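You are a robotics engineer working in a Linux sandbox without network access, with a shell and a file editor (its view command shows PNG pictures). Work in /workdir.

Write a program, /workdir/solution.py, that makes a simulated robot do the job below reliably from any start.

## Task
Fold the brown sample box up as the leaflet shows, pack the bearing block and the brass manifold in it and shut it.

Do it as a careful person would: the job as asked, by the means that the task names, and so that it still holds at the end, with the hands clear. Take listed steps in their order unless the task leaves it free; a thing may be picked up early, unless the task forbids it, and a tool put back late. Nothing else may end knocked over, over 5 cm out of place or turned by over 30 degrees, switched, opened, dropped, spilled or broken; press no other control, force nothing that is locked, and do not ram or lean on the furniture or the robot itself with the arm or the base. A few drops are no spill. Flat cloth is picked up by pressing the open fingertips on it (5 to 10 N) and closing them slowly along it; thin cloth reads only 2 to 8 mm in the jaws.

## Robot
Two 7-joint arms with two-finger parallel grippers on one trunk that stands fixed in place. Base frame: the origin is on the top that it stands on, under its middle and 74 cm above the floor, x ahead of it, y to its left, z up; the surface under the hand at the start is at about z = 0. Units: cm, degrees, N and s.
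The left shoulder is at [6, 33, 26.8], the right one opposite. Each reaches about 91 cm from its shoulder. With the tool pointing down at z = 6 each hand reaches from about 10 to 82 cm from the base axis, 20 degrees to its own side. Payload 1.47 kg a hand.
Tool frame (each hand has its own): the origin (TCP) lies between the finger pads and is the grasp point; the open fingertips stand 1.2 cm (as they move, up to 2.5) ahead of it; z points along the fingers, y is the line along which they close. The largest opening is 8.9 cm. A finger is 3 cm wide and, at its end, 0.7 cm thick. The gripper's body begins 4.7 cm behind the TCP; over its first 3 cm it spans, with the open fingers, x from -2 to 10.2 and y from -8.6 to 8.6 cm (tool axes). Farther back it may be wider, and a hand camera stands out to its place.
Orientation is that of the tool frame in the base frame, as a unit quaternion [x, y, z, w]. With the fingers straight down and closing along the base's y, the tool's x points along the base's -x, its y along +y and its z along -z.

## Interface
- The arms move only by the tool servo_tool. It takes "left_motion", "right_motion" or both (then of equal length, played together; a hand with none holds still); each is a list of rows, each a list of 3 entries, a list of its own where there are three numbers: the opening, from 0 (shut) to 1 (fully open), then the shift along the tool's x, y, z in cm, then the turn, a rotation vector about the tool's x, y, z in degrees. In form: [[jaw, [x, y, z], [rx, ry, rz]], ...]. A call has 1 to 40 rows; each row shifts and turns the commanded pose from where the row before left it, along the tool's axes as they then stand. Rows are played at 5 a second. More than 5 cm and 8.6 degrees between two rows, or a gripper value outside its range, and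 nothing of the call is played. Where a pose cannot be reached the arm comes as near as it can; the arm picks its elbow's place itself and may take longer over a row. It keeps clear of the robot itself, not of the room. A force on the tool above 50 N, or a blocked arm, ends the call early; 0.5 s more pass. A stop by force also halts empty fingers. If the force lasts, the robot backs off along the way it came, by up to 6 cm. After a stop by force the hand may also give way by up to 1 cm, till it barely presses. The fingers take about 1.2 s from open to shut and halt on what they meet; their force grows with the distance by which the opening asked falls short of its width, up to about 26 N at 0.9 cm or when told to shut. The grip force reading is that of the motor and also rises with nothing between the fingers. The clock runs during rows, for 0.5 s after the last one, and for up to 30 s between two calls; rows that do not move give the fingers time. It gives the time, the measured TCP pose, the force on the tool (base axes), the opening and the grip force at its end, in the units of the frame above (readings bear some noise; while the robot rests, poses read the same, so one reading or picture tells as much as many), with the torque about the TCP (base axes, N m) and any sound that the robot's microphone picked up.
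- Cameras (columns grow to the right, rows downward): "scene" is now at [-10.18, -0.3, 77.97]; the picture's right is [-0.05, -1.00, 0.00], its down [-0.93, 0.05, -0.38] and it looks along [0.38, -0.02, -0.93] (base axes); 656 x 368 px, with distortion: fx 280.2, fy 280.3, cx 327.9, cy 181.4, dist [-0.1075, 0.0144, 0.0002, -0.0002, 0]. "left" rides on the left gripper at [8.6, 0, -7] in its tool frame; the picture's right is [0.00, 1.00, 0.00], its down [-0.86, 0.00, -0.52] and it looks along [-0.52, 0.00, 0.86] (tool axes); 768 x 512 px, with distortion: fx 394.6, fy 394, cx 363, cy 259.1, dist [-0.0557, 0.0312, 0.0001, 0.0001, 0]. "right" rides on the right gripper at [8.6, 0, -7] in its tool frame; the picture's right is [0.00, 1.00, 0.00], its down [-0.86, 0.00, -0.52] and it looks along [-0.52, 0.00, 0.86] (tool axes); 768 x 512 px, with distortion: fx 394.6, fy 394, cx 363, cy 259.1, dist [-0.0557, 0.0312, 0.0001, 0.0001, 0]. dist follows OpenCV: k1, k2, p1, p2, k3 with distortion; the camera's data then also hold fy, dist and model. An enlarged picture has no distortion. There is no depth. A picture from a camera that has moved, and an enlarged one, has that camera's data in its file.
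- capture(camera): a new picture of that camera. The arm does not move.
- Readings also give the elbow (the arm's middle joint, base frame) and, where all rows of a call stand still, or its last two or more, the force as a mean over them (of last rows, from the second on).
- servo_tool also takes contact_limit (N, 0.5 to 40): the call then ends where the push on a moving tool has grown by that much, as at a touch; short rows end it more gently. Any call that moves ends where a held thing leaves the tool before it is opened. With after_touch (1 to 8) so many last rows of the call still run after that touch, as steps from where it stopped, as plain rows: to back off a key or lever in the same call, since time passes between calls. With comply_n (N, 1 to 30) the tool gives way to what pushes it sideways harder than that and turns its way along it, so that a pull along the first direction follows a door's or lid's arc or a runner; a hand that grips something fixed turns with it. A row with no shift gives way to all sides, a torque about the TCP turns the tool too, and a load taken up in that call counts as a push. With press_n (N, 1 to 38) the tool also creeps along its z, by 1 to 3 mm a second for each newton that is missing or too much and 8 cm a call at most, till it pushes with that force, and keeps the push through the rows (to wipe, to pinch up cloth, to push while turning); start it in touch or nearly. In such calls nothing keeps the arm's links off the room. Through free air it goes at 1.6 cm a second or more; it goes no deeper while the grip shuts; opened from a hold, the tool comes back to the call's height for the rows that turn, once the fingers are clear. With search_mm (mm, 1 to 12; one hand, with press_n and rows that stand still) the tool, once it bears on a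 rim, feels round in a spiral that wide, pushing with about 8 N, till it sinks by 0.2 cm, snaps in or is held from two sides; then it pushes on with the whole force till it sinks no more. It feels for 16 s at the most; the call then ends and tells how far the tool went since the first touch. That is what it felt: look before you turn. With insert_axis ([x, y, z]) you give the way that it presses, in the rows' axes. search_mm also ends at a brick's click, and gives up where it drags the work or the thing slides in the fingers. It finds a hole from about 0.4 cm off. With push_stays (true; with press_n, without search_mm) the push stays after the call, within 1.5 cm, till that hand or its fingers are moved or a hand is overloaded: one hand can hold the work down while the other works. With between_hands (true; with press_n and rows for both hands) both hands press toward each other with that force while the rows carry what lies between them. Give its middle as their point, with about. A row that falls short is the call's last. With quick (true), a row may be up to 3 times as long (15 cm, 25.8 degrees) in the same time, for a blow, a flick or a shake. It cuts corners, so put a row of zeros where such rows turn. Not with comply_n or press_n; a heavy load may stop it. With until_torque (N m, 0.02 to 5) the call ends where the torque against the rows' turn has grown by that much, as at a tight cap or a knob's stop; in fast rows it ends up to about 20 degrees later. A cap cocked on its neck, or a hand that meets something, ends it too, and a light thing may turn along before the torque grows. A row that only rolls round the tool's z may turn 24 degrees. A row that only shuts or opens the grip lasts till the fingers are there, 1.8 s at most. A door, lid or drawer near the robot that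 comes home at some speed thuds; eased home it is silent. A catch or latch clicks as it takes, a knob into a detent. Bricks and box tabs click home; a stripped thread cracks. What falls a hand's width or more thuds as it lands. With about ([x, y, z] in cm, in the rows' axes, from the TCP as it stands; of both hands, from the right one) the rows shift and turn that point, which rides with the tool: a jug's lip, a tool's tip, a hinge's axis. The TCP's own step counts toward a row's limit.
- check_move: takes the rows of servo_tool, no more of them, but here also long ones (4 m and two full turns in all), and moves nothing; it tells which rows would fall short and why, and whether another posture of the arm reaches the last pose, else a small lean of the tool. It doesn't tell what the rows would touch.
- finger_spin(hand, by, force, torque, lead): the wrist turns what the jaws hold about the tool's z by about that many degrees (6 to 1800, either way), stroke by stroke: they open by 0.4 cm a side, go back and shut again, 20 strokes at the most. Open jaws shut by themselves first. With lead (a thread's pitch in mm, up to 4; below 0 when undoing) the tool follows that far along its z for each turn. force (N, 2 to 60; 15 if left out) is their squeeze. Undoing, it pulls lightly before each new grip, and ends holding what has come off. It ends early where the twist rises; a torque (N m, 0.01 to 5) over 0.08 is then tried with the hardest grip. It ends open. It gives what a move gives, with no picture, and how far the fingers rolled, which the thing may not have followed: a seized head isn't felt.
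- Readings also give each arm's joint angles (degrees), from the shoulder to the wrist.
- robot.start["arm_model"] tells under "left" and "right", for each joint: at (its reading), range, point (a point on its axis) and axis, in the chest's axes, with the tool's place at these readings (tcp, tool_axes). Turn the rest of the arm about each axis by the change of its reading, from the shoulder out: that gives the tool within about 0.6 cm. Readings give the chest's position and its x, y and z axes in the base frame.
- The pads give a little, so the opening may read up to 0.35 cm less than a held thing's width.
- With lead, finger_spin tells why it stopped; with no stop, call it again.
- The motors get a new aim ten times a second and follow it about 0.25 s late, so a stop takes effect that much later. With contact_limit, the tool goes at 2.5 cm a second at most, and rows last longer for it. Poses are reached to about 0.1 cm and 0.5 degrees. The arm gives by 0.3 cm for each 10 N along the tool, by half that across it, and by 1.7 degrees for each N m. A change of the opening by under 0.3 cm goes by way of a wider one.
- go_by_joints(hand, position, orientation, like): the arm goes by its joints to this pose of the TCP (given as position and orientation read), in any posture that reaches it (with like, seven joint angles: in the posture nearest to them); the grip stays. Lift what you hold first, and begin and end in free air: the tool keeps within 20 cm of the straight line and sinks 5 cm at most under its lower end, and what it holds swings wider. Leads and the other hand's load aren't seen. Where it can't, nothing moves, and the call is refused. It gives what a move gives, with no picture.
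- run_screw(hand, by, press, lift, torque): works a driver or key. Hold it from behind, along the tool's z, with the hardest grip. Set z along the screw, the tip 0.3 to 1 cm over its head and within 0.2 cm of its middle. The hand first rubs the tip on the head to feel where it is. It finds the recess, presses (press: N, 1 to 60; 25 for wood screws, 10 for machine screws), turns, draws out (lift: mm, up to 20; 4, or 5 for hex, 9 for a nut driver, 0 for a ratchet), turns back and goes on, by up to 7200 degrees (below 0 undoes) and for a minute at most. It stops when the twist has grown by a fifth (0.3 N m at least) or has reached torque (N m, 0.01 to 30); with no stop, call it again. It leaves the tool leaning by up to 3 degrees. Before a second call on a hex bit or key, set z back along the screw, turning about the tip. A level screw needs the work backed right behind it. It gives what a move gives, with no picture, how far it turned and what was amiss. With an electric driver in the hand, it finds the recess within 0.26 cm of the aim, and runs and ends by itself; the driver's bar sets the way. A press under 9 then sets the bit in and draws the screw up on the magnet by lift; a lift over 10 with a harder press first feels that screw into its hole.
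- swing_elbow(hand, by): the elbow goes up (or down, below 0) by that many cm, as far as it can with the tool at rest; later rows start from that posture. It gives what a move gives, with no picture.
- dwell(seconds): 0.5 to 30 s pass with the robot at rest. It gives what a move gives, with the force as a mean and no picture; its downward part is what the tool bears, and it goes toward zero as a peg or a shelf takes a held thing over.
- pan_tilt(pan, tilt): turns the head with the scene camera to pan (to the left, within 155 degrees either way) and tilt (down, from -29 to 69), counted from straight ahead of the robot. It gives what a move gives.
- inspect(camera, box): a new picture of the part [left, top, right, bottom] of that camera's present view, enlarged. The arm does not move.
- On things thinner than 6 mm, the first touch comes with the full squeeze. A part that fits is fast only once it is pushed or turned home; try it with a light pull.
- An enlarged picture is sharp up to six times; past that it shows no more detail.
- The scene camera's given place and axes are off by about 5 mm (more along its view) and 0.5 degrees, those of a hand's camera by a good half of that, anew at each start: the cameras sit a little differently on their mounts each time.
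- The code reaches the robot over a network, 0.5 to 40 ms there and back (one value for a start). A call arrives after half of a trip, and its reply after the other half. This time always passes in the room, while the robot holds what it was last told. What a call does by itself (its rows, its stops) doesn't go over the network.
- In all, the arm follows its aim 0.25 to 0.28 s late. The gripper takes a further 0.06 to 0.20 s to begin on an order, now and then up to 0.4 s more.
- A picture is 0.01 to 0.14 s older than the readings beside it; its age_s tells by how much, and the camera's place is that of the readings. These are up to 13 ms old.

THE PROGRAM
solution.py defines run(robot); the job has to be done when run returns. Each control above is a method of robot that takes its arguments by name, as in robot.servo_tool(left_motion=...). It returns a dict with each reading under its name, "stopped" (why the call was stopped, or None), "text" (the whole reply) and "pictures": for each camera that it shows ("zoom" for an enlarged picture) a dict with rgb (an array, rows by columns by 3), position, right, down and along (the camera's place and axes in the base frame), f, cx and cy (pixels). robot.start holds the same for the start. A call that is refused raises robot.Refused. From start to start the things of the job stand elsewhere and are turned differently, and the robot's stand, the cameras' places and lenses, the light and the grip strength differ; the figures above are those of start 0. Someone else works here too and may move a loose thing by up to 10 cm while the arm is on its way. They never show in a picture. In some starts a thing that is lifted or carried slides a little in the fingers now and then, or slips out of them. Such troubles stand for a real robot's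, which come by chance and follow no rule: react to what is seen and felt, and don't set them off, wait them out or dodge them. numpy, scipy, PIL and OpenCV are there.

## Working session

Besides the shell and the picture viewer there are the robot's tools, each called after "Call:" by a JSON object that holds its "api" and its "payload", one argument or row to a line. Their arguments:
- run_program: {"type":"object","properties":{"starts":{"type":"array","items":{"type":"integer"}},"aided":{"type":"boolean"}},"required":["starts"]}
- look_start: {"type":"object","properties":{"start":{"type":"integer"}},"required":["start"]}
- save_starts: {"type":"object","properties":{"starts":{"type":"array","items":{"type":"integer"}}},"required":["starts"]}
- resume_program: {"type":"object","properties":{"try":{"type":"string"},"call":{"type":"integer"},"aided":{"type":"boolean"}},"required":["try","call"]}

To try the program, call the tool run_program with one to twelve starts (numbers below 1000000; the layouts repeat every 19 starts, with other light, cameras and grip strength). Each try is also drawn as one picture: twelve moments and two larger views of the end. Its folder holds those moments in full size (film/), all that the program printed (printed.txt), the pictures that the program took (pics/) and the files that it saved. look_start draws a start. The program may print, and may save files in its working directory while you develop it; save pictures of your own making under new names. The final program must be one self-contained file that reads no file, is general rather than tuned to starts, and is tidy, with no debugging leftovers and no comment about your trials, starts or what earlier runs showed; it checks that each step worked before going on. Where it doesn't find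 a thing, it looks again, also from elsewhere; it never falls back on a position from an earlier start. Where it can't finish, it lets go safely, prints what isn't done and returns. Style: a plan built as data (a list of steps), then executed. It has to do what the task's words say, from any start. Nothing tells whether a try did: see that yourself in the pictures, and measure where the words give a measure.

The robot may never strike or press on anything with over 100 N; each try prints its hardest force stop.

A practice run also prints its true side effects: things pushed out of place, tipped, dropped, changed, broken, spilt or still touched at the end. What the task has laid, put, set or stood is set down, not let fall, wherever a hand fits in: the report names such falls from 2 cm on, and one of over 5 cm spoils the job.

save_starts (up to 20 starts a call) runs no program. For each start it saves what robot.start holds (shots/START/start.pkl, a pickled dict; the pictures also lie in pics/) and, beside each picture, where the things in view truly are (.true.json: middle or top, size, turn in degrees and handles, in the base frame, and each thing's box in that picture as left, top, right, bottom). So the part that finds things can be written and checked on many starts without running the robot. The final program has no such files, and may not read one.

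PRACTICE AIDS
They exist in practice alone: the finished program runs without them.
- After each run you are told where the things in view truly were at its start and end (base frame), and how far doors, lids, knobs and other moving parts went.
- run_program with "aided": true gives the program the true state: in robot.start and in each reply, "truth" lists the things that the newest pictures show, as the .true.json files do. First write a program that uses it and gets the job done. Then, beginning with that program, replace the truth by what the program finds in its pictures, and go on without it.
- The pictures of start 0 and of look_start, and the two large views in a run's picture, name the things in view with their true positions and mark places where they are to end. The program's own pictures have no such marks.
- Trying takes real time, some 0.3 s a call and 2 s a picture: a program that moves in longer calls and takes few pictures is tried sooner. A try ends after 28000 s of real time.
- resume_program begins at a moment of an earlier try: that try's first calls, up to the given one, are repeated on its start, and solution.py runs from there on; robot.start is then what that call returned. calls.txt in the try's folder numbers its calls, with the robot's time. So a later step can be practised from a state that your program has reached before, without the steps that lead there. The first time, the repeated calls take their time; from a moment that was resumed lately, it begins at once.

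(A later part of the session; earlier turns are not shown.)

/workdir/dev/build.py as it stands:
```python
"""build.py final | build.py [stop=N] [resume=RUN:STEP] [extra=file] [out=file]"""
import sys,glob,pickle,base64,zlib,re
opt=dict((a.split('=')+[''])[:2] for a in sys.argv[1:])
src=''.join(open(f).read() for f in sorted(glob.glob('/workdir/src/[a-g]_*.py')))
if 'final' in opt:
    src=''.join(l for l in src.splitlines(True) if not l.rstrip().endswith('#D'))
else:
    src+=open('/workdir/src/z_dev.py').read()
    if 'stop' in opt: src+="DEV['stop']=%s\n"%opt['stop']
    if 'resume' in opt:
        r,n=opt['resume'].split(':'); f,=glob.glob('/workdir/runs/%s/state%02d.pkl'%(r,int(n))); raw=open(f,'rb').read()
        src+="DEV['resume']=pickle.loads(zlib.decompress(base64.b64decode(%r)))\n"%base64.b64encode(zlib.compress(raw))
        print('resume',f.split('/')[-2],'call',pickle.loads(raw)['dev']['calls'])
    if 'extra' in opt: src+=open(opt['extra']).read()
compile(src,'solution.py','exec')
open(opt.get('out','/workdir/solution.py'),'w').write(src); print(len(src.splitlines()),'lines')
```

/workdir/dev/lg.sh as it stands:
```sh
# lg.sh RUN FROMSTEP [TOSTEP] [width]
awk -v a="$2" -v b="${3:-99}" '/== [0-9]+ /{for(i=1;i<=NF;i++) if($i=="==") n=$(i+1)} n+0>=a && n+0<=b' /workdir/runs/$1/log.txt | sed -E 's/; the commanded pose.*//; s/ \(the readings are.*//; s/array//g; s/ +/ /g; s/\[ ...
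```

```bash
cd /workdir; for s in 105 124 143; do echo == $s; sh dev/lg.sh 093_start$s 1 2 150 | grep -v 'bear \|elbow\|by joints\|true up' | head -32; done
```

```text
== 105
 24 == 1 move the leaflet away call 21 real 31
 24 leaflet to [55.4 0.1 -0.] 45.89489918954322
 24 tight 0.38 to carry the bearing block
 39 <6> bearing block (59.7 -10.2 -46.2) err 0.42 0.13 -0.2 sh 1.00
 39 tight 0.02 to carry the bearing block
 39 carry bearing block 0 right [58. -34. -45.87] z [-0.24 0.25 -0.94] 43,4,6 42,-4,6 41,-12,6 40,-20,6
 43 >> stopped in row 1 (right hand): F changed by as much as was asked
 43 TROUBLE the fingers met something on their way to the bearing block
 43 l tip [28.82 71.05 37.29] err [0. 0. 0.] F [0 0 0] w 0.0 [10 -41 -40 126 -12 59 -25]
 43 r tip [42.35 4.6 1.95] err [0. 0. 0.] F [-2 -1 3] w 6.22 [-7 44 32 94 -4 55 -113]
 67 <11> bearing block (59.4 -10.7 -46.0) err 0.07 -0.38 0.0 
 67 leaflet to [55.4 0.1 -0.] 45.89489918954322
 67 tight 0.18 to get at the bearing block
 67 draw bearing block right [59.37 -36.68 -45.97] [0. 0.57 -0.82] [-0. -0.82 -0.57]
 110 >> stopped in row 15 (right hand): F changed by as much as was asked
 114 on part r tip [59.45 -10.68 2.55] err [0.1 0.07 0.46] F [0 0 7] w 0.0 [9 33 3 109 52 44 61]
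 126 drawn r tip [59.39 -37.41 2.54] err [0.04 -0.26 0.46] F [-1 -1 7] w 0.0 [-12 36 -8 101 43 64 45]
 127 <12> bearing block (59.2 -36.9 -51.4) err -0.17 0.09 -3.4 sh 0.93
 135 <13> bearing block (59.0 -37.1 -48.5) err -0.37 -0.07 -0.5 sh 1.00
 135 carry bearing block 0 right [58. -34. -45.97] z [0.24 -0.25 -0.94] 43,-25,6
 144 set r tip [58.65 -34.58 0.67] err [0.07 0.02 0.11] F [0 -1 3] w 4.37 [10 23 -9 127 -35 19 80]
 147 <14> bearing block (57.8 -34.2 -46.2) err -0.27 -0.17 -0.2 sh 1.00
 147 slide left [-2. 20. 13.14] [-0.17 -0.94 -0.3] [-0.47 0.34 -0.81] [55.4 0.1 -0.]
 156 <15> leaflet (41.1 0.1 -5.1) err -0.10 -0.51 -0.1 sh 1.00
 164 >> stopped in row 2 (left hand): F changed by as much as was asked
 167 <16> leaflet (55.0 0.1 -0.6) err -0.14 -0.55 -0.6 sh 1.00
 176 == 2 clear the work area call 89 real 241
 186 <17> stapler (39.9 -30.7 76.7) err 0.45 0.27 -0.3 sh 1.00
 186 carry stapler 0 right [42. -34. 32.18] z [0. 0. -1.] 24,-18,6 26,-21,6
 197 set r tip [41.96 -34.06 0.16] err [-0.04 -0.07 0.03] F [-1 0 -1] w 3.81 [2 5 -3 152 1 24 -35]
 199 <18> stapler (42.3 -34.4 32.3) err 0.63 -0.15 0.3 sh 0.97
 209 <19> manifold (30.8 33.8 74.1) err 0.44 -0.18 0.1 sh 1.00
== 124
 24 == 1 move the leaflet away call 21 real 34
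 24 leaflet to [55.11 0.85 0.29] 45.50489981065867
 24 tight 0.23 to carry the bearing block
 42 <6> bearing block (59.7 -10.5 -46.4) err 0.44 -0.15 -0.4 sh 1.00
 42 draw bearing block right [59.87 -36.45 -46.4] [-0. 0.34 -0.94] [1. 0.01 0.]
 65 >> stopped in row 17 (right hand): F changed by as much as was asked
 72 on part r tip [59.87 -10.48 1.81] err [0.23 0.07 0.56] F [0 0 8] w 0.01 [4 33 15 108 20 35 0]
 84 drawn r tip [59.89 -37.19 1.83] err [0.11 -0.24 0.58] F [0 -1 11] w 0.01 [-20 32 9 108 20 47 -27]
 85 <7> bearing block (59.0 -37.2 -49.1) err -0.12 -0.29 -0.1 sh 1.00
 93 <8> bearing block (58.8 -36.8 -49.1) err -0.25 0.12 -0.1 sh 1.00
 93 carry bearing block 0 right [58. -34. -46.13] z [0.24 -0.25 -0.94] 43,-25,6
 103 >> stopped in row 9 (right hand): F changed by as much as was asked
 103 set r tip [58.59 -34.54 0.89] err [0. 0. 0.] F [-1 0 0] w 4.42 [-2 23 2 127 -44 22 86]
 106 <9> bearing block (57.8 -34.0 -46.4) err -0.27 0.05 -0.4 sh 1.00
 106 slide left [-2. 20. 13.14] [-0.17 -0.94 -0.3] [-0.47 0.34 -0.81] [55.11 0.85 0.29]
 118 <10> leaflet (40.7 0.8 -4.8) err -0.54 0.17 0.2 sh 1.00
 129 <11> leaflet (54.5 1.0 -0.5) err -0.58 0.21 -0.5 sh 1.00
 136 == 2 clear the work area call 74 real 187
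 144 <12> stapler (39.6 -31.7 76.5) err 0.11 -0.68 -0.5 sh 0.92
 144 carry stapler 0 right [38. -34. 28.78] z [0. 0. -1.] 24,-19,6 23,-21,6
 155 set r tip [38.02 -33.98 0.1] err [0.02 0.02 -0.03] F [0 -1 -2] w 3.81 [16 -1 -18 160 -1 22 -30]
 157 <13> stapler (38.1 -34.2 28.8) err -0.45 -0.52 -0.2 sh 0.91
 167 <14> manifold (30.1 33.5 73.5) err -0.32 -0.49 -0.5 sh 1.00
 167 carry manifold 0 left [30. 42. 74.45] z [0. 0. -1.] 17,46,6 18,53,6
 176 >> stopped in row 9 (left hand): F changed by as much as was asked
 176 set l tip [30.01 41.91 0.09] err [0. 0. 0.] F [0 -1 -2] w 3.2 [-48 -14 34 171 21 22 40]
 179 <15> manifold (29.7 41.9 73.7) err -0.46 -0.47 -0.3 sh 1.00
 179 PRINT The box is folded, packed and shut.
 179 END call 101 real 240
== 143
 26 == 1 move the leaflet away call 21 real 33
 26 leaflet to [55.28 1.18 0.6] 45.57432009340598
 26 tight 0.24 to carry the bearing block
 40 <6> bearing block (59.2 -10.2 -45.7) err -0.06 0.11 0.3 sh 1.00
 40 tight 0.50 to carry the bearing block
 40 carry bearing block 0 right [58. -34. -45.8] z [-0.24 0.25 -0.94] 42,3,6 41,-5,6 41,-13,6 40,-21,6
 51 set r tip [55.71 -31.64 0.57] err [-0.03 0.04 0.01] F [0 0 1] w 4.42 [-30 37 29 105 -5 57 -135]
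 54 <7> bearing block (58.1 -34.0 -46.1) err 0.00 0.08 -0.1 sh 1.00
 54 slide left [-2. 20. 13.14] [-0.17 -0.94 -0.3] [-0.47 0.34 -0.81] [55.28 1.18 0.6]
 67 <8> leaflet (41.1 1.0 -4.7) err -0.08 0.44 0.3 sh 1.00
 78 <9> leaflet (55.2 1.2 -0.1) err -0.15 0.48 -0.1 sh 1.00
 83 == 2 clear the work area call 47 real 118
 90 <10> stapler (39.6 -30.8 76.8) err 0.08 0.24 -0.2 sh 1.00
 90 carry stapler 0 right [42. -34. 32.59] z [0. 0. -1.] 23,-19,6 26,-22,6
 101 >> stopped in row 9 (right hand): F changed by as much as was asked
 101 set r tip [41.93 -34.04 0.09] err [0. 0. 0.] F [0 0 -2] w 3.79 [-68 11 63 151 -24 25 -17]
 104 <11> stapler (42.1 -34.1 33.1) err 0.27 0.15 0.1 sh 1.00
 116 <12> manifold (30.0 33.8 74.1) err -0.40 -0.16 0.1 sh 1.00
 116 carry manifold 0 left [30. 42. 74.5] z [0. 0. -1.] 16,46,6 17,52,6
 126 >> stopped in row 9 (left hand): F changed by as much as was asked
 126 set l tip [29.98 42.01 0.22] err [0. 0. 0.] F [0 1 -2] w 3.2 [-48 -15 34 171 22 22 40]
 129 <13> manifold (29.6 42.0 74.2) err -0.36 -0.08 0.2 sh 1.00
 129 PRINT The box is folded, packed and shut.
 129 END call 76 real 173
```

```bash
cd /workdir; python dev/build.py final; cat > dev/lint.py <<'E'
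import ast,re,collections,builtins
src=open('/workdir/solution.py').read(); tree=ast.parse(src)
words=collections.Counter(re.findall(r'[A-Za-z_]\w*',re.sub(r'"""[\s\S]*?"""|#.*','',src)))
defs=set()
for n in ast.walk(tree):
    if isinstance(n,(ast.FunctionDef,ast.ClassDef)): defs.add(n.name)
    if isinstance(n,ast.Name) and isinstance(n.ctx,ast.Store): defs.add(n.id)
    if isinstance(n,ast.Attribute) and isinstance(n.ctx,ast.Store): defs.add(n.attr)
    if isinstance(n,ast.alias): defs.add(n.asname or n.name)
    if isinstance(n,ast.arg): defs.add(n.arg)
print('once:',[d for d in defs if words[d]<2])
print('undefined:',{n.id for n in ast.walk(tree) if isinstance(n,ast.Name) and n.id not in defs and not hasattr(builtins,n.id)})
for f in ast.walk(tree):
    if isinstance(f,ast.FunctionDef):
        st={n.id for n in ast.walk(f) if isinstance(n,ast.Name) and isinstance(n.ctx,ast.Store)}|{a.arg for a in f.args.args}
        ld={n.id for n in ast.walk(f) if isinstance(n,ast.Name) and isinstance(n.ctx,ast.Load)}
        if st-ld-{'_','self'}: print('unused in',f.name,st-ld-{'_','self'})
print('longest',sorted(len(l) for l in src.splitlines())[-12:]); print(re.findall(r'.*(?:#D|log\(|show\(|told\(|truth).*',src))
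E
python dev/lint.py; grep -n "#" solution.py | grep -v "# ------" | cut -c1-190
```

```text
1867 lines
once: ['run']
undefined: {'refusal', 'trouble'}
longest [134, 134, 134, 134, 134, 134, 136, 136, 137, 139, 139, 139]
['        logs, light = np.log(rgb + 4), rgb[..., 1]']
35:OPEN = 8.89                      # widest opening of the jaws
36:TIP = np.array([0, 0, 2.45])     # end of the shut fingers, in the tool frame
37:WRIST = 24.7                     # from the TCP back to the wrist's joint
38:SHOULDER = 13                    # room that an arm needs round its shoulder and upper arm
39:FINGER_END = 0.65                # thickness of a finger at its end
40:CAMERA = np.array([8.6, 0, -7])  # a hand's camera, in the tool frame
41:CAMERA_PITCH = 31.1              # angle between that camera and the fingers
286:AGREED = 0.7                     # share of a silhouette that has to agree with the views
748:LOOKOUTS = [(33, 42, 56), (60, 17, 54), (44, 58, 50), (28, 18, 56)]    # of the left camera; the right one's are mirrored
749:REACHED = (-10, 72, -70, 75)                                           # the area that is searched
750:TIGHT = -0.2                                                           # the least clearance of the arm's generous model
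919:LIFTS = (3.5, 8, 12, 17, 22, 30)  # heights over the table at which a thing may be carried
920:DRAG_YIELD = 0.85                # share of the fingers' way that dragged card goes along
928:        self.barred = []             # hands and points on the box with which a drag has gone wrong
929:        self.least = TIGHT           # room that a grasp has to leave; more once the hand has met something
1236:# Where the box lies for a step, the room it needs before the leaflet, and how far it may be off in place and turn.
1241:Hold = namedtuple('Hold', 'side y lean')        # which hand holds the box down, where, and leaning how far to the lid
1245:# Card springs back, so each panel is bent past its angle and kept there for some seconds.
1253:WALL = 5.55                                     # from the hinge at a front or back wall's foot to that at its top
```

Call:
{"api": "run_program", "payload": {
  "starts": [200,201,202,203,204,205,206,207,208,209,210,211]
}}

```text
start 200: the program ran to its end; ended at 1181 s after 646 calls; force stops 1, the hardest at 50 N; side effects: none; picture: runs/094_start200/film.png
truly, at the start (base frame, cm): brown sample box middle [15.3, -13.6, 0.2], turned 2.0 degrees; brown sample box inside top [15.3, -13.4, 0.3], turned 2.0 degrees; brass manifold middle [30.4, 34.0, 0.9], turned 74.0 degrees; leaflet middle [41.2, 0.6, 13.3], turned -95.0 degrees; stapler arm middle [39.5, -30.9, 4.1], turned to -0.0 degrees (shut 0.0, open 9.0); stapler middle [39.5, -31.0, 1.6], turned 77.0 degrees; brown sample box right front ear middle [27.1, -23.9, 0.2], turned to -0.0 degrees (shut 90.0, open 0.0); brown sample box right side middle [26.7, -13.1, 0.2], turned to -0.0 degrees (shut 90.0, open 0.0); brown sample box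 right lid wing middle [24.7, 8.5, 0.2], turned to 0.0 degrees (shut 90.0, open 0.0); brown sample box right back ear middle [26.2, -2.4, 0.2], turned to 0.0 degrees (shut 90.0, open 0.0); brown sample box front wall middle [15.7, -24.5, 0.2], turned to -0.0 degrees (shut 90.0, open 0.0); brown sample box wall top middle [15.9, -27.6, 0.2], turned to -0.0 degrees (shut 90.0, open 0.0); brown sample box inner wall middle [16.0, -30.6, 0.2], turned to -0.0 degrees (shut 90.0, open 0.0); brown sample box lid flap middle [14.0, 17.6, 0.2], turned to 0.0 degrees (shut 90.0, open 0.0); brown sample box lid middle [14.4, 7.7, 0.2], turned to 0.0 degrees (shut 90.0, open 0.0); brown sample box back wall middle [14.8, -2.7, 0.2], turned to -0.0 degrees (shut 90.0, open 0.0)
truly, at the end (base frame, cm): brown sample box middle [17.9, -17.0, 0.2], turned 0.0 degrees; stapler arm middle [39.4, -31.1, 4.1], turned to -0.0 degrees (shut 0.0, open 9.0); brown sample box wall top middle [17.9, -24.9, 5.7], turned to 83.1 degrees (shut 90.0, open 0.0)
truly, parts that move: stapler arm turns from 0 (shut) to 9 (open) degrees: -0 at the start, -0 to 2.6 on the way, -0 at the end; brown sample box right front ear turns from 90 (shut) to 0 (open) degrees: -0 at the start, -19.4 to 147.3 on the way, 89.6 at the end; brown sample box right side turns from 90 (shut) to 0 (open) degrees: -0 at the start, -0 to 143.3 on the way, 89.8 at the end; brown sample box right lid wing turns from 90 (shut) to 0 (open) degrees: 0 at the start, 0 to 157.5 on the way, 92.6 at the end; brown sample box right back ear turns from 90 (shut) to 0 (open) degrees: 0 at the start, -19.4 to 148.5 on the way, 89.5 at the end; brown sample box front wall turns from 90 (shut) to 0 (open) degrees: -0 at the start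, -0.1 to 92.5 on the way, 89.5 at the end; brown sample box wall top turns from 90 (shut) to 0 (open) degrees: -0 at the start, -0.6 to 97.6 on the way, 83.1 at the end; brown sample box inner wall turns from 90 (shut) to 0 (open) degrees: -0 at the start, -0 to 108.3 on the way, 96.1 at the end
Trying to move the leaflet away: the fingers met something on their way to the bearing block.
Trying to fold the flap: stopped in row 14 (left hand): the force on the tool passed its limit at 50 N (the readings are from after the stop); the commanded pose is now the measured one.
Trying to pack the manifold: what was held slipped from the fingers.
The box is folded, packed and shut.

start 201: the program ran to its end; ended at 1114 s after 637 calls; force stops 0; side effects: none; picture: runs/094_start201/film.png
truly, at the start (base frame, cm): brown sample box middle [1.8, -16.0, 0.2], turned -8.0 degrees; bearing block middle [49.5, -56.2, 0.9], turned -50.0 degrees; brown sample box inside top [1.8, -15.9, 0.3], turned -8.0 degrees; brass manifold middle [21.6, 24.5, 0.9], turned -19.0 degrees; stapler arm middle [34.5, -45.9, 4.1], turned to -0.0 degrees (shut 0.0, open 9.0); stapler middle [34.5, -46.0, 1.6], turned 77.0 degrees; leaflet middle [39.3, -9.5, 13.3], turned -93.0 degrees; brown sample box right front ear middle [11.6, -28.3, 0.2], turned to -0.0 degrees (shut 90.0, open 0.0)
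truly, at the end (base frame, cm): brown sample box middle [17.9, -16.2, 0.2], turned 0.0 degrees; stapler arm middle [34.5, -45.9, 4.1], turned to -0.0 degrees (shut 0.0, open 9.0)
truly, parts that move: stapler arm turns from 0 (shut) to 9 (open) degrees: -0 at the start, -0 to -0 on the way, -0 at the end; brown sample box right front ear turns from 90 (shut) to 0 (open) degrees: -0 at the start, -18.2 to 148.4 on the way, 89.6 at the end; brown sample box right lid wing turns from 90 (shut) to 0 (open) degrees: 0 at the start, 0 to 155.1 on the way, 91.4 at the end; brown sample box lid flap turns from 90 (shut) to 0 (open) degrees: 0 at the start, 0 to 116.3 on the way, 87.8 at the end; brown sample box right back ear turns from 90 (shut) to 0 (open) degrees: 0 at the start, -18.2 to 146.8 on the way, 89.5 at the end; brown sample box lid turns from 90 (shut) to 0 (open) degrees: 0 at the start, -0.8 to 91.9 on the way, 91.9 at the end; brown sample box right side turns from 90 (shut) to 0 (open) degrees: -0 at the start, -0.1 to 142.9 on the way, 90 at the end; brown sample box back wall turns from 90 (shut) to 0 (open) degrees: -0 at the start, -0.2 to 90.5 on the way, 87.7 at the end
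Trying to lay the blank out: a pose was out of reach.
Trying to put back what was moved: the leaflet did not go along.
The box is folded, packed and shut.

start 202: the program ran to its end; ended at 986 s after 554 calls; force stops 0; side effects: none; picture: runs/094_start202/film.png
truly, at the start (base frame, cm): brown sample box middle [1.7, -17.7, 0.2], turned -4.0 degrees; bearing block middle [50.9, -42.0, 0.9], turned -179.0 degrees; brown sample box inside top [1.7, -17.5, 0.3], turned -4.0 degrees; brass manifold middle [33.9, 26.1, 0.9], turned -66.0 degrees; leaflet middle [39.3, -8.5, 13.3], turned -86.0 degrees; stapler arm middle [39.5, -40.9, 4.1], turned to -0.0 degrees (shut 0.0, open 9.0); stapler middle [39.5, -41.0, 1.6], turned 77.0 degrees; brown sample box right lid wing middle [13.6, 3.1, 0.2], turned to 0.0 degrees (shut 90.0, open 0.0); brown sample box right back ear middle [13.9, -7.9, 0.2], turned to 0.0 degrees (shut 90.0, open 0.0)
truly, at the end (base frame, cm): brown sample box middle [17.9, -16.0, 0.2], turned 0.0 degrees; stapler arm middle [39.5, -40.9, 4.1], turned to -0.0 degrees (shut 0.0, open 9.0)
truly, parts that move: stapler arm turns from 0 (shut) to 9 (open) degrees: -0 at the start, -0 to -0 on the way, -0 at the end; brown sample box right lid wing turns from 90 (shut) to 0 (open) degrees: 0 at the start, 0 to 156.9 on the way, 92.4 at the end; brown sample box right back ear turns from 90 (shut) to 0 (open) degrees: 0 at the start, -19.3 to 146.9 on the way, 89.5 at the end; brown sample box lid flap turns from 90 (shut) to 0 (open) degrees: 0 at the start, 0 to 114.6 on the way, 87.4 at the end; brown sample box lid turns from 90 (shut) to 0 (open) degrees: 0 at the start, -0.7 to 92.4 on the way,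 92.4 at the end; brown sample box right side turns from 90 (shut) to 0 (open) degrees: -0 at the start, -0.1 to 143.3 on the way, 90 at the end; brown sample box back wall turns from 90 (shut) to 0 (open) degrees: -0 at the start, -0.4 to 90.5 on the way, 87.7 at the end; brown sample box left lid wing turns from 90 (shut) to 0 (open) degrees: 0 at the start, 0 to 157.9 on the way, 93.1 at the end
The box is folded, packed and shut.

start 203: the program ran to its end; ended at 1028 s after 566 calls; force stops 0; side effects: none; picture: runs/094_start203/film.png
truly, at the start (base frame, cm): brown sample box middle [15.6, -2.5, 0.2], turned 7.0 degrees; bearing block middle [56.1, -35.2, 0.9], turned -60.0 degrees; brown sample box inside top [15.6, -2.4, 0.3], turned 7.0 degrees; brass manifold middle [26.1, 29.0, 0.9], turned -147.0 degrees; stapler arm middle [39.5, -30.9, 4.1], turned to -0.0 degrees (shut 0.0, open 9.0); leaflet middle [44.9, 3.0, 13.3], turned -92.0 degrees; stapler middle [39.5, -31.0, 1.6], turned 77.0 degrees; brown sample box right front ear middle [28.2, -11.8, 0.2], turned to -0.0 degrees (shut 90.0, open 0.0); brown sample box right back ear middle [25.6, 9.5, 0.2], turned to 0.0 degrees (shut 90.0, open 0.0); brown sample box right lid wing middle [23.1, 20.2, 0.2], turned to 0.0 degrees (shut 90.0, open 0.0); brown sample box inner wall middle [17.7, -19.5, 0.2], turned to -0.0 degrees (shut 90.0, open 0.0); brown sample box right side middle [26.9, -1.1, 0.2], turned to -0.0 degrees (shut 90.0, open 0.0); brown sample box wall top middle [17.3, -16.5, 0.2], turned to -0.0 degrees (shut 90.0, open 0.0); brown sample box front wall middle [16.9, -13.4, 0.2], turned to -0.0 degrees (shut 90.0, open 0.0); brown sample box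 back wall middle [14.2, 8.3, 0.2], turned to -0.0 degrees (shut 90.0, open 0.0); brown sample box lid middle [12.9, 18.6, 0.2], turned to 0.0 degrees (shut 90.0, open 0.0)
truly, at the end (base frame, cm): brown sample box middle [23.9, -16.3, 0.2], turned 1.0 degrees; brown sample box wall top middle [24.0, -24.2, 5.7], turned to 82.7 degrees (shut 90.0, open 0.0); stapler arm middle [39.3, -30.9, 4.1], turned to -0.0 degrees (shut 0.0, open 9.0)
truly, parts that move: stapler arm turns from 0 (shut) to 9 (open) degrees: -0 at the start, -0 to 4.9 on the way, -0 at the end; brown sample box right front ear turns from 90 (shut) to 0 (open) degrees: -0 at the start, -22.6 to 146.8 on the way, 89.6 at the end; brown sample box right back ear turns from 90 (shut) to 0 (open) degrees: 0 at the start, -22.5 to 146.9 on the way, 89.5 at the end; brown sample box right lid wing turns from 90 (shut) to 0 (open) degrees: 0 at the start, 0 to 158.2 on the way, 93.3 at the end; brown sample box inner wall turns from 90 (shut) to 0 (open) degrees: -0 at the start, -0 to 109.9 on the way, 96.5 at the end; brown sample box right side turns from 90 (shut) to 0 (open) degrees: -0 at the start, -0 to 144.5 on the way, 90 at the end; brown sample box wall top turns from 90 (shut) to 0 (open) degrees: -0 at the start, -0.3 to 98 on the way, 82.7 at the end; brown sample box front wall turns from 90 (shut) to 0 (open) degrees: -0 at the start, -0.1 to 91.6 on the way, 89.5 at the end
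Trying to pack the manifold: what was held slipped from the fingers.
The box is folded, packed and shut.

start 204: the program ran to its end; ended at 122 s after 49 calls; force stops 0; side effects: none; picture: runs/094_start204/film.png
truly, at the start (base frame, cm): brown sample box middle [9.9, -17.8, 0.2], turned 3.0 degrees; brown sample box inside top [9.9, -17.7, 0.3], turned 3.0 degrees; brass manifold middle [26.5, 24.6, 0.9], turned -21.0 degrees; stapler arm middle [39.5, -40.9, 4.1], turned to -0.0 degrees (shut 0.0, open 9.0); stapler middle [39.5, -41.0, 1.6], turned 77.0 degrees; leaflet middle [38.5, -6.1, 13.3], turned -101.0 degrees; brown sample box right front ear middle [21.9, -27.9, 0.2], turned to -0.0 degrees (shut 90.0, open 0.0); brown sample box right side middle [21.3, -17.2, 0.2], turned to -0.0 degrees (shut 90.0, open 0.0); brown sample box right lid wing middle [18.9, 4.4, 0.2], turned to 0.0 degrees (shut 90.0, open 0.0); brown sample box right back ear middle [20.6, -6.4, 0.2], turned to 0.0 degrees (shut 90.0, open 0.0); brown sample box front wall middle [10.5, -28.7, 0.2], turned to -0.0 degrees (shut 90.0, open 0.0); brown sample box wall top middle [10.7, -31.8, 0.2], turned to -0.0 degrees (shut 90.0, open 0.0); brown sample box inner wall middle [10.9, -34.9, 0.2], turned to -0.0 degrees (shut 90.0, open 0.0); brown sample box lid middle [8.7, 3.5, 0.2], turned to 0.0 degrees (shut 90.0, open 0.0); brown sample box lid flap middle [8.1, 13.4, 0.2], turned to 0.0 degrees (shut 90.0, open 0.0)
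truly, at the end (base frame, cm): brown sample box middle [9.9, -17.8, 0.2], turned 3.0 degrees; bearing block middle [58.2, -9.8, 0.9], turned 88.0 degrees; brown sample box inside top [9.9, -17.7, 0.3], turned 3.0 degrees; brass manifold middle [26.5, 24.6, 0.9], turned -21.0 degrees; stapler arm middle [39.5, -40.9, 4.1], turned to -0.0 degrees (shut 0.0, open 9.0)
truly, parts that move: stapler arm turns from 0 (shut) to 9 (open) degrees: -0 at the start, -0 to -0 on the way, -0 at the end; brown sample box right front ear turns from 90 (shut) to 0 (open) degrees: -0 at the start, -0 to -0 on the way, -0 at the end; brown sample box right side turns from 90 (shut) to 0 (open) degrees: -0 at the start, -0 to -0 on the way, -0 at the end; brown sample box right lid wing turns from 90 (shut) to 0 (open) degrees: 0 at the start, 0 to 0 on the way, 0 at the end; brown sample box right back ear turns from 90 (shut) to 0 (open) degrees: 0 at the start, 0 to 0 on the way, 0 at the end; brown sample box front wall turns from 90 (shut) to 0 (open) degrees: -0 at the start, -0 to -0 on the way, -0 at the end; brown sample box wall top turns from 90 (shut) to 0 (open) degrees: -0 at the start, -0 to -0 on the way, -0 at the end; brown sample box inner wall turns from 90 (shut) to 0 (open) degrees: -0 at the start, -0 to -0 on the way, -0 at the end
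Trying to move the leaflet away: the bearing block is not in the fingers.
Trying to move the leaflet away: found no way to get at the bearing block.
Trying to move the leaflet away: found no way to get at the bearing block.
Trying to move the leaflet away: found no way to get at the bearing block.
Trying to move the leaflet away: found no way to get at the bearing block.
Not done: move the leaflet away; clear the work area; lay the blank out; fold up the near side wall; fold up the far side wall; fold in the far back ear; fold in the far front ear; straighten the far side wall; fold in the near front ear; fold in the near back ear; straighten the near side wall; fold up the front wall; roll the inner wall over the ears; click the tabs home; fold the back wall; fold the far wing; fold the near wing; fold the flap; set the box on its bottom; pack the bearing block; pack the manifold; shut the box; push the box aside; put back what was moved; take the hands away.

start 205: the program ran to its end; ended at 1093 s after 616 calls; force stops 0; side effects: none; picture: runs/094_start205/film.png
truly, at the start (base frame, cm): brown sample box middle [3.9, -17.5, 0.2], turned -9.0 degrees; bearing block middle [45.3, -34.5, 0.9], turned 95.0 degrees; brown sample box inside top [3.9, -17.3, 0.3], turned -9.0 degrees; brass manifold middle [25.2, 30.1, 0.9], turned -142.0 degrees; leaflet middle [35.3, -2.0, 13.3], turned -90.0 degrees; stapler arm middle [34.5, -35.9, 4.1], turned to -0.0 degrees (shut 0.0, open 9.0); stapler middle [34.5, -36.0, 1.6], turned 77.0 degrees; brown sample box right lid wing middle [17.6, 2.2, 0.2], turned to 0.0 degrees (shut 90.0, open 0.0); brown sample box right back ear middle [16.9, -8.7, 0.2], turned to 0.0 degrees (shut 90.0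, open 0.0)
truly, at the end (base frame, cm): brown sample box middle [23.3, 35.8, 0.2], turned 2.0 degrees; brown sample box lid middle [23.3, 36.5, 5.7], turned to 92.3 degrees (shut 90.0, open 0.0); stapler arm middle [34.5, -35.9, 4.1], turned to -0.0 degrees (shut 0.0, open 9.0); brown sample box wall top middle [23.6, 28.0, 5.7], turned to 85.1 degrees (shut 90.0, open 0.0); brown sample box back wall middle [23.0, 44.1, 2.9], turned to 87.7 degrees (shut 90.0, open 0.0); brown sample box right side middle [31.9, 36.2, 2.9], turned to 89.9 degrees (shut 90.0, open 0.0); brown sample box lid flap middle [23.5, 28.8, 3.4], turned to 87.5 degrees (shut 90.0, open 0.0)
truly, parts that move: stapler arm turns from 0 (shut) to 9 (open) degrees: -0 at the start, -0 to -0 on the way, -0 at the end; brown sample box right lid wing turns from 90 (shut) to 0 (open) degrees: 0 at the start, 0 to 156.3 on the way, 92 at the end; brown sample box right back ear turns from 90 (shut) to 0 (open) degrees: 0 at the start, -14.9 to 147.7 on the way, 89.5 at the end; brown sample box lid flap turns from 90 (shut) to 0 (open) degrees: 0 at the start, 0 to 117 on the way, 87.5 at the end; brown sample box lid turns from 90 (shut) to 0 (open) degrees: 0 at the start, -0.6 to 92.3 on the way, 92.3 at the end; brown sample box left lid wing turns from 90 (shut) to 0 (open) degrees: 0 at the start, 0 to 154.4 on the way, 90.9 at the end; brown sample box back wall turns from 90 (shut) to 0 (open) degrees: -0 at the start, -0.2 to 90.5 on the way, 87.7 at the end; brown sample box right side turns from 90 (shut) to 0 (open) degrees: -0 at the start, -0 to 141.9 on the way, 89.9 at the end
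The box is folded, packed and shut.

start 206: the program ran to its end; ended at 1123 s after 637 calls; force stops 0; side effects: none; picture: runs/094_start206/film.png
truly, at the start (base frame, cm): brown sample box middle [5.1, 16.6, 0.2], turned -4.0 degrees; bearing block middle [50.1, -0.6, 0.9], turned 117.0 degrees; brown sample box inside top [5.1, 16.8, 0.3], turned -4.0 degrees; brass manifold middle [25.9, 45.6, 0.9], turned -89.0 degrees; leaflet middle [30.7, 16.5, 13.3], turned -95.0 degrees; stapler arm middle [34.5, -15.9, 4.1], turned to -0.0 degrees (shut 0.0, open 9.0); stapler middle [34.5, -16.0, 1.6], turned 77.0 degrees; brown sample box lid flap middle [7.6, 47.7, 0.2], turned to 0.0 degrees (shut 90.0, open 0.0); brown sample box right front ear middle [15.6, 5.0, 0.2], turned to -0.0 degrees (shut 90.0, open 0.0); brown sample box right side middle [16.5, 15.7, 0.2], turned to -0.0 degrees (shut 90.0, open 0.0); brown sample box lid middle [6.8, 37.8, 0.2], turned to 0.0 degrees (shut 90.0, open 0.0); brown sample box left lid wing middle [-3.5, 39.0, 0.2], turned to 0.0 degrees (shut 90.0, open 0.0)
truly, at the end (base frame, cm): brown sample box middle [17.9, -17.1, 0.2], turned 0.0 degrees; brown sample box wall top middle [17.9, -25.0, 5.7], turned to 82.3 degrees (shut 90.0, open 0.0)
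truly, parts that move: stapler arm turns from 0 (shut) to 9 (open) degrees: -0 at the start, -0 to -0 on the way, -0 at the end; brown sample box lid flap turns from 90 (shut) to 0 (open) degrees: 0 at the start, 0 to 117.7 on the way, 87.4 at the end; brown sample box right front ear turns from 90 (shut) to 0 (open) degrees: -0 at the start, -23.6 to 147.9 on the way, 89.6 at the end; brown sample box right side turns from 90 (shut) to 0 (open) degrees: -0 at the start, -0.1 to 144.8 on the way, 89.9 at the end; brown sample box lid turns from 90 (shut) to 0 (open) degrees: 0 at the start, -0.6 to 92.4 on the way, 92.4 at the end; brown sample box left lid wing turns from 90 (shut) to 0 (open) degrees: 0 at the start, 0 to 152.9 on the way, 89.6 at the end; brown sample box right back ear turns from 90 (shut) to 0 (open) degrees: 0 at the start, -23.6 to 145.8 on the way, 89.5 at the end; brown sample box right lid wing turns from 90 (shut) to 0 (open) degrees: 0 at the start, 0 to 156.9 on the way, 92.3 at the end
The box is folded, packed and shut.

start 207: the program ran to its end; ended at 1001 s after 561 calls; force stops 1, the hardest at 50 N; side effects: none; picture: runs/094_start207/film.png
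truly, at the start (base frame, cm): brown sample box middle [6.0, 16.1, 0.2], turned 15.0 degrees; bearing block middle [50.4, -23.9, 0.9], turned 51.0 degrees; brown sample box inside top [6.0, 16.3, 0.3], turned 15.0 degrees; brass manifold middle [25.4, 52.4, 0.9], turned 128.0 degrees; leaflet middle [37.8, 18.4, 13.3], turned -91.0 degrees; stapler arm middle [39.5, -15.9, 4.1], turned to -0.0 degrees (shut 0.0, open 9.0); stapler middle [39.5, -16.0, 1.6], turned 77.0 degrees; brown sample box right front ear middle [19.8, 8.6, 0.2], turned to -0.0 degrees (shut 90.0, open 0.0); brown sample box right side middle [17.1, 19.0, 0.2], turned to -0.0 degrees (shut 90.0, open 0.0); brown sample box inner wall middle [10.3, -0.4, 0.2], turned to -0.0 degrees (shut 90.0, open 0.0); brown sample box wall top middle [9.6, 2.6, 0.2], turned to -0.0 degrees (shut 90.0, open 0.0); brown sample box front wall middle [8.8, 5.6, 0.2], turned to -0.0 degrees (shut 90.0, open 0.0); brown sample box lid flap middle [-1.9, 46.4, 0.2], turned to 0.0 degrees (shut 90.0, open 0.0)
truly, at the end (base frame, cm): brown sample box middle [21.7, -16.2, 0.2], turned 1.0 degrees; brown sample box wall top middle [21.8, -24.1, 5.7], turned to 81.4 degrees (shut 90.0, open 0.0); leaflet middle [38.2, 18.6, 13.3], turned -90.0 degrees
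truly, parts that move: stapler arm turns from 0 (shut) to 9 (open) degrees: -0 at the start, -0 to -0 on the way, -0 at the end; brown sample box right front ear turns from 90 (shut) to 0 (open) degrees: -0 at the start, -21.1 to 148.2 on the way, 89.6 at the end; brown sample box right side turns from 90 (shut) to 0 (open) degrees: -0 at the start, -0 to 143.9 on the way, 90 at the end; brown sample box inner wall turns from 90 (shut) to 0 (open) degrees: -0 at the start, -0 to 105.4 on the way, 97.8 at the end; brown sample box wall top turns from 90 (shut) to 0 (open) degrees: -0 at the start, -0.2 to 98.1 on the way, 81.4 at the end; brown sample box front wall turns from 90 (shut) to 0 (open) degrees: -0 at the start, -0.1 to 92 on the way, 89.6 at the end; brown sample box lid flap turns from 90 (shut) to 0 (open) degrees: 0 at the start, 0 to 115.8 on the way, 87.5 at the end; brown sample box right back ear turns from 90 (shut) to 0 (open) degrees: 0 at the start, -21.1 to 148.2 on the way, 89.5 at the end
The box is folded, packed and shut.

start 208: the program ran to its end; ended at 954 s after 522 calls; force stops 3, the hardest at 50 N; side effects: none; picture: runs/094_start208/film.png
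truly, at the start (base frame, cm): brown sample box middle [11.0, -16.6, 0.2], turned -15.0 degrees; bearing block middle [55.7, -48.2, 0.9], turned -129.0 degrees; brown sample box inside top [11.0, -16.4, 0.3], turned -15.0 degrees; brass manifold middle [25.2, 18.3, 0.9], turned 166.0 degrees; leaflet middle [45.6, -9.3, 13.3], turned -95.0 degrees; stapler arm middle [39.5, -40.9, 4.1], turned to -0.0 degrees (shut 0.0, open 9.0); brown sample box right lid wing middle [26.5, 1.7, 0.2], turned to 0.0 degrees (shut 90.0, open 0.0); brown sample box right back ear middle [24.7, -9.1, 0.2], turned to 0.0 degrees (shut 90.0, open 0.0); stapler middle [39.5, -41.0, 1.6], turned 77.0 degrees; brown sample box right side middle [22.0, -19.5, 0.2], turned to -0.0 degrees (shut 90.0, open 0.0); brown sample box lid middle [16.4, 4.0, 0.2], turned to 0.0 degrees (shut 90.0, open 0.0); brown sample box back wall middle [13.7, -6.0, 0.2], turned to -0.0 degrees (shut 90.0, open 0.0); brown sample box lid flap middle [18.9, 13.6, 0.2], turned to 0.0 degrees (shut 90.0, open 0.0); brown sample box right front ear middle [19.2, -29.9, 0.2], turned to -0.0 degrees (shut 90.0, open 0.0)
truly, at the end (base frame, cm): brown sample box middle [24.0, -16.3, 0.2], turned 0.0 degrees; stapler arm middle [39.5, -40.9, 4.1], turned to -0.0 degrees (shut 0.0, open 9.0); brown sample box wall top middle [24.0, -24.2, 5.7], turned to 82.4 degrees (shut 90.0, open 0.0)
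truly, parts that move: stapler arm turns from 0 (shut) to 9 (open) degrees: -0 at the start, -0 to -0 on the way, -0 at the end; brown sample box right lid wing turns from 90 (shut) to 0 (open) degrees: 0 at the start, 0 to 156.6 on the way, 92.1 at the end; brown sample box right back ear turns from 90 (shut) to 0 (open) degrees: 0 at the start, -17.8 to 147 on the way, 89.5 at the end; brown sample box right side turns from 90 (shut) to 0 (open) degrees: -0 at the start, -0 to 142.7 on the way, 89.8 at the end; brown sample box lid turns from 90 (shut) to 0 (open) degrees: 0 at the start, -0.6 to 92 on the way, 92 at the end; brown sample box back wall turns from 90 (shut) to 0 (open) degrees: -0 at the start, -0.1 to 90.5 on the way, 87.7 at the end; brown sample box lid flap turns from 90 (shut) to 0 (open) degrees: 0 at the start, 0 to 113.9 on the way, 87.8 at the end; brown sample box right front ear turns from 90 (shut) to 0 (open) degrees: -0 at the start, -17.8 to 147 on the way, 89.6 at the end
The box is folded, packed and shut.

start 209: the program ran to its end; ended at 1063 s after 602 calls; force stops 0; side effects: none; picture: runs/094_start209/film.png
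truly, at the start (base frame, cm): brown sample box middle [4.8, 15.9, 0.2], turned 2.0 degrees; bearing block middle [50.8, -12.7, 0.9], turned 148.0 degrees; brown sample box inside top [4.8, 16.0, 0.3], turned 2.0 degrees; brass manifold middle [23.6, 24.3, 0.9], turned 85.0 degrees; stapler arm middle [34.5, -10.9, 4.1], turned to -0.0 degrees (shut 0.0, open 9.0); stapler middle [34.5, -11.0, 1.6], turned 77.0 degrees; leaflet middle [39.2, 28.6, 13.3], turned -89.0 degrees; brown sample box right front ear middle [16.6, 5.6, 0.2], turned to -0.0 degrees (shut 90.0, open 0.0); brown sample box right side middle [16.2, 16.3, 0.2], turned to -0.0 degrees (shut 90.0, open 0.0); brown sample box right lid wing middle [14.3, 37.9, 0.2], turned to 0.0 degrees (shut 90.0, open 0.0); brown sample box right back ear middle [15.8, 27.1, 0.2], turned to 0.0 degrees (shut 90.0, open 0.0); brown sample box wall top middle [5.4, 1.9, 0.2], turned to -0.0 degrees (shut 90.0, open 0.0); brown sample box front wall middle [5.2, 5.0, 0.2], turned to -0.0 degrees (shut 90.0, open 0.0); brown sample box inner wall middle [5.5, -1.2, 0.2], turned to -0.0 degrees (shut 90.0, open 0.0)
truly, at the end (base frame, cm): brown sample box middle [15.9, -16.5, 0.2], turned 1.0 degrees; leaflet middle [39.2, 28.5, 13.3], turned -89.0 degrees
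truly, parts that move: stapler arm turns from 0 (shut) to 9 (open) degrees: -0 at the start, -0 to -0 on the way, -0 at the end; brown sample box right front ear turns from 90 (shut) to 0 (open) degrees: -0 at the start, -20 to 148.5 on the way, 89.6 at the end; brown sample box right side turns from 90 (shut) to 0 (open) degrees: -0 at the start, -0.1 to 143.5 on the way, 90.2 at the end; brown sample box right lid wing turns from 90 (shut) to 0 (open) degrees: 0 at the start, 0 to 155.7 on the way, 91.8 at the end; brown sample box right back ear turns from 90 (shut) to 0 (open) degrees: 0 at the start, -20 to 147.4 on the way, 89.5 at the end; brown sample box wall top turns from 90 (shut) to 0 (open) degrees: -0 at the start, -0.4 to 97.4 on the way, 81.3 at the end; brown sample box front wall turns from 90 (shut) to 0 (open) degrees: -0 at the start, -0.1 to 91.8 on the way, 89.6 at the end; brown sample box inner wall turns from 90 (shut) to 0 (open) degrees: -0 at the start, -0 to 109.9 on the way, 97.9 at the end
The box is folded, packed and shut.

start 210: the program ran to its end; ended at 1142 s after 671 calls; force stops 1, the hardest at 50 N; side effects: none; picture: runs/094_start210/film.png
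truly, at the start (base frame, cm): brown sample box middle [-0.3, -16.4, 0.2], turned -9.0 degrees; bearing block middle [50.4, -42.5, 0.9], turned -180.0 degrees; brown sample box inside top [-0.3, -16.2, 0.3], turned -9.0 degrees; brass manifold middle [28.7, 32.1, 0.9], turned -148.0 degrees; leaflet middle [33.0, -0.2, 13.3], turned -94.0 degrees; stapler arm middle [34.5, -35.9, 4.1], turned to -0.0 degrees (shut 0.0, open 9.0); stapler middle [34.5, -36.0, 1.6], turned 77.0 degrees; brown sample box right back ear middle [12.5, -7.4, 0.2], turned to 0.0 degrees (shut 90.0, open 0.0); brown sample box right lid wing middle [13.1, 3.5, 0.2], turned to 0.0 degrees (shut 90.0, open 0.0); brown sample box right side middle [11.0, -18.1, 0.2], turned to -0.0 degrees (shut 90.0, open 0.0)
truly, at the end (base frame, cm): brown sample box middle [9.8, -16.7, 0.2], turned 1.0 degrees; brown sample box inside top [9.8, -16.5, 0.3], turned 1.0 degrees; stapler arm middle [34.5, -35.9, 4.1], turned to -0.0 degrees (shut 0.0, open 9.0)
truly, parts that move: stapler arm turns from 0 (shut) to 9 (open) degrees: -0 at the start, -0 to -0 on the way, -0 at the end; brown sample box right back ear turns from 90 (shut) to 0 (open) degrees: 0 at the start, -24.6 to 149 on the way, 89.5 at the end; brown sample box right lid wing turns from 90 (shut) to 0 (open) degrees: 0 at the start, 0 to 158 on the way, 92.9 at the end; brown sample box right side turns from 90 (shut) to 0 (open) degrees: -0 at the start, -0.1 to 145.2 on the way, 90.1 at the end; brown sample box lid flap turns from 90 (shut) to 0 (open) degrees: 0 at the start, 0 to 114.7 on the way, 87.5 at the end; brown sample box lid turns from 90 (shut) to 0 (open) degrees: 0 at the start, -0.7 to 92.2 on the way, 92.2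 at the end; brown sample box back wall turns from 90 (shut) to 0 (open) degrees: -0 at the start, -0 to 90.5 on the way, 87.7 at the end; brown sample box left lid wing turns from 90 (shut) to 0 (open) degrees: 0 at the start, 0 to 155.7 on the way, 91.5 at the end
Trying to fold up the near side wall: stopped in row 2 (right hand): the force on the tool passed its limit at 50 N (the readings are from after the stop); the commanded pose is now the measured one.
The box is folded, packed and shut.

start 211: the program ran to its end; ended at 930 s after 500 calls; force stops 1, the hardest at 50 N; side effects: none; picture: runs/094_start211/film.png
truly, at the start (base frame, cm): brown sample box middle [9.0, -14.2, 0.2], turned -1.0 degrees; bearing block middle [47.6, -43.6, 0.9], turned -88.0 degrees; brown sample box inside top [9.0, -14.0, 0.3], turned -1.0 degrees; brass manifold middle [26.8, 21.1, 0.9], turned 136.0 degrees; leaflet middle [47.7, -6.2, 13.3], turned -98.0 degrees; stapler arm middle [39.5, -40.9, 4.1], turned to -0.0 degrees (shut 0.0, open 9.0); brown sample box right back ear middle [20.6, -3.6, 0.2], turned to 0.0 degrees (shut 90.0, open 0.0); brown sample box right side middle [20.4, -14.4, 0.2], turned to -0.0 degrees (shut 90.0, open 0.0); stapler middle [39.5, -41.0, 1.6], turned 77.0 degrees; brown sample box right lid wing middle [19.7, 7.3, 0.2], turned to 0.0 degrees (shut 90.0, open 0.0); brown sample box right front ear middle [20.2, -25.1, 0.2], turned to -0.0 degrees (shut 90.0, open 0.0); brown sample box back wall middle [9.2, -3.2, 0.2], turned to -0.0 degrees (shut 90.0, open 0.0); brown sample box lid middle [9.4, 7.2, 0.2], turned to 0.0 degrees (shut 90.0, open 0.0)
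truly, at the end (base frame, cm): brown sample box middle [23.9, -16.6, 0.2], turned 1.0 degrees; stapler arm middle [39.5, -40.9, 4.1], turned to -0.0 degrees (shut 0.0, open 9.0); brown sample box wall top middle [24.0, -24.5, 5.7], turned to 82.3 degrees (shut 90.0, open 0.0)
truly, parts that move: stapler arm turns from 0 (shut) to 9 (open) degrees: -0 at the start, -0 to -0 on the way, -0 at the end; brown sample box right back ear turns from 90 (shut) to 0 (open) degrees: 0 at the start, -23.2 to 146.1 on the way, 89.5 at the end; brown sample box right side turns from 90 (shut) to 0 (open) degrees: -0 at the start, -0.1 to 144.7 on the way, 89.8 at the end; brown sample box right lid wing turns from 90 (shut) to 0 (open) degrees: 0 at the start, 0 to 156.6 on the way, 92.1 at the end; brown sample box right front ear turns from 90 (shut) to 0 (open) degrees: -0 at the start, -23.2 to 147.5 on the way, 89.6 at the end; brown sample box back wall turns from 90 (shut) to 0 (open) degrees: -0 at the start, -0.2 to 90.5 on the way, 87.7 at the end; brown sample box lid turns from 90 (shut) to 0 (open) degrees: 0 at the start, -0.6 to 92.3 on the way, 92.3 at the end; brown sample box lid flap turns from 90 (shut) to 0 (open) degrees: 0 at the start, 0 to 113.3 on the way, 87.4 at the end
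The box is folded, packed and shut.
```

```bash
cd /workdir; cp solution.py /tmp/final_094.py; rm -rf /tmp/src_094; cp -r src /tmp/src_094; ls runs | tail -15; ls runs/094_start200 runs/094_start200/film
```

```text
093_start124
093_start128
093_start143
094_start200
094_start201
094_start202
094_start203
094_start204
094_start205
094_start206
094_start207
094_start208
094_start209
094_start210
094_start211
runs/094_start200:
calls.txt
film
film.png
pics
printed.txt
solution.py

runs/094_start200/film:
00_0s.png
01_51s.png
02_133s.png
03_190s.png
04_252s.png
05_388s.png
06_537s.png
07_672s.png
08_732s.png
09_907s.png
10_1114s.png
11_1181s.png
```

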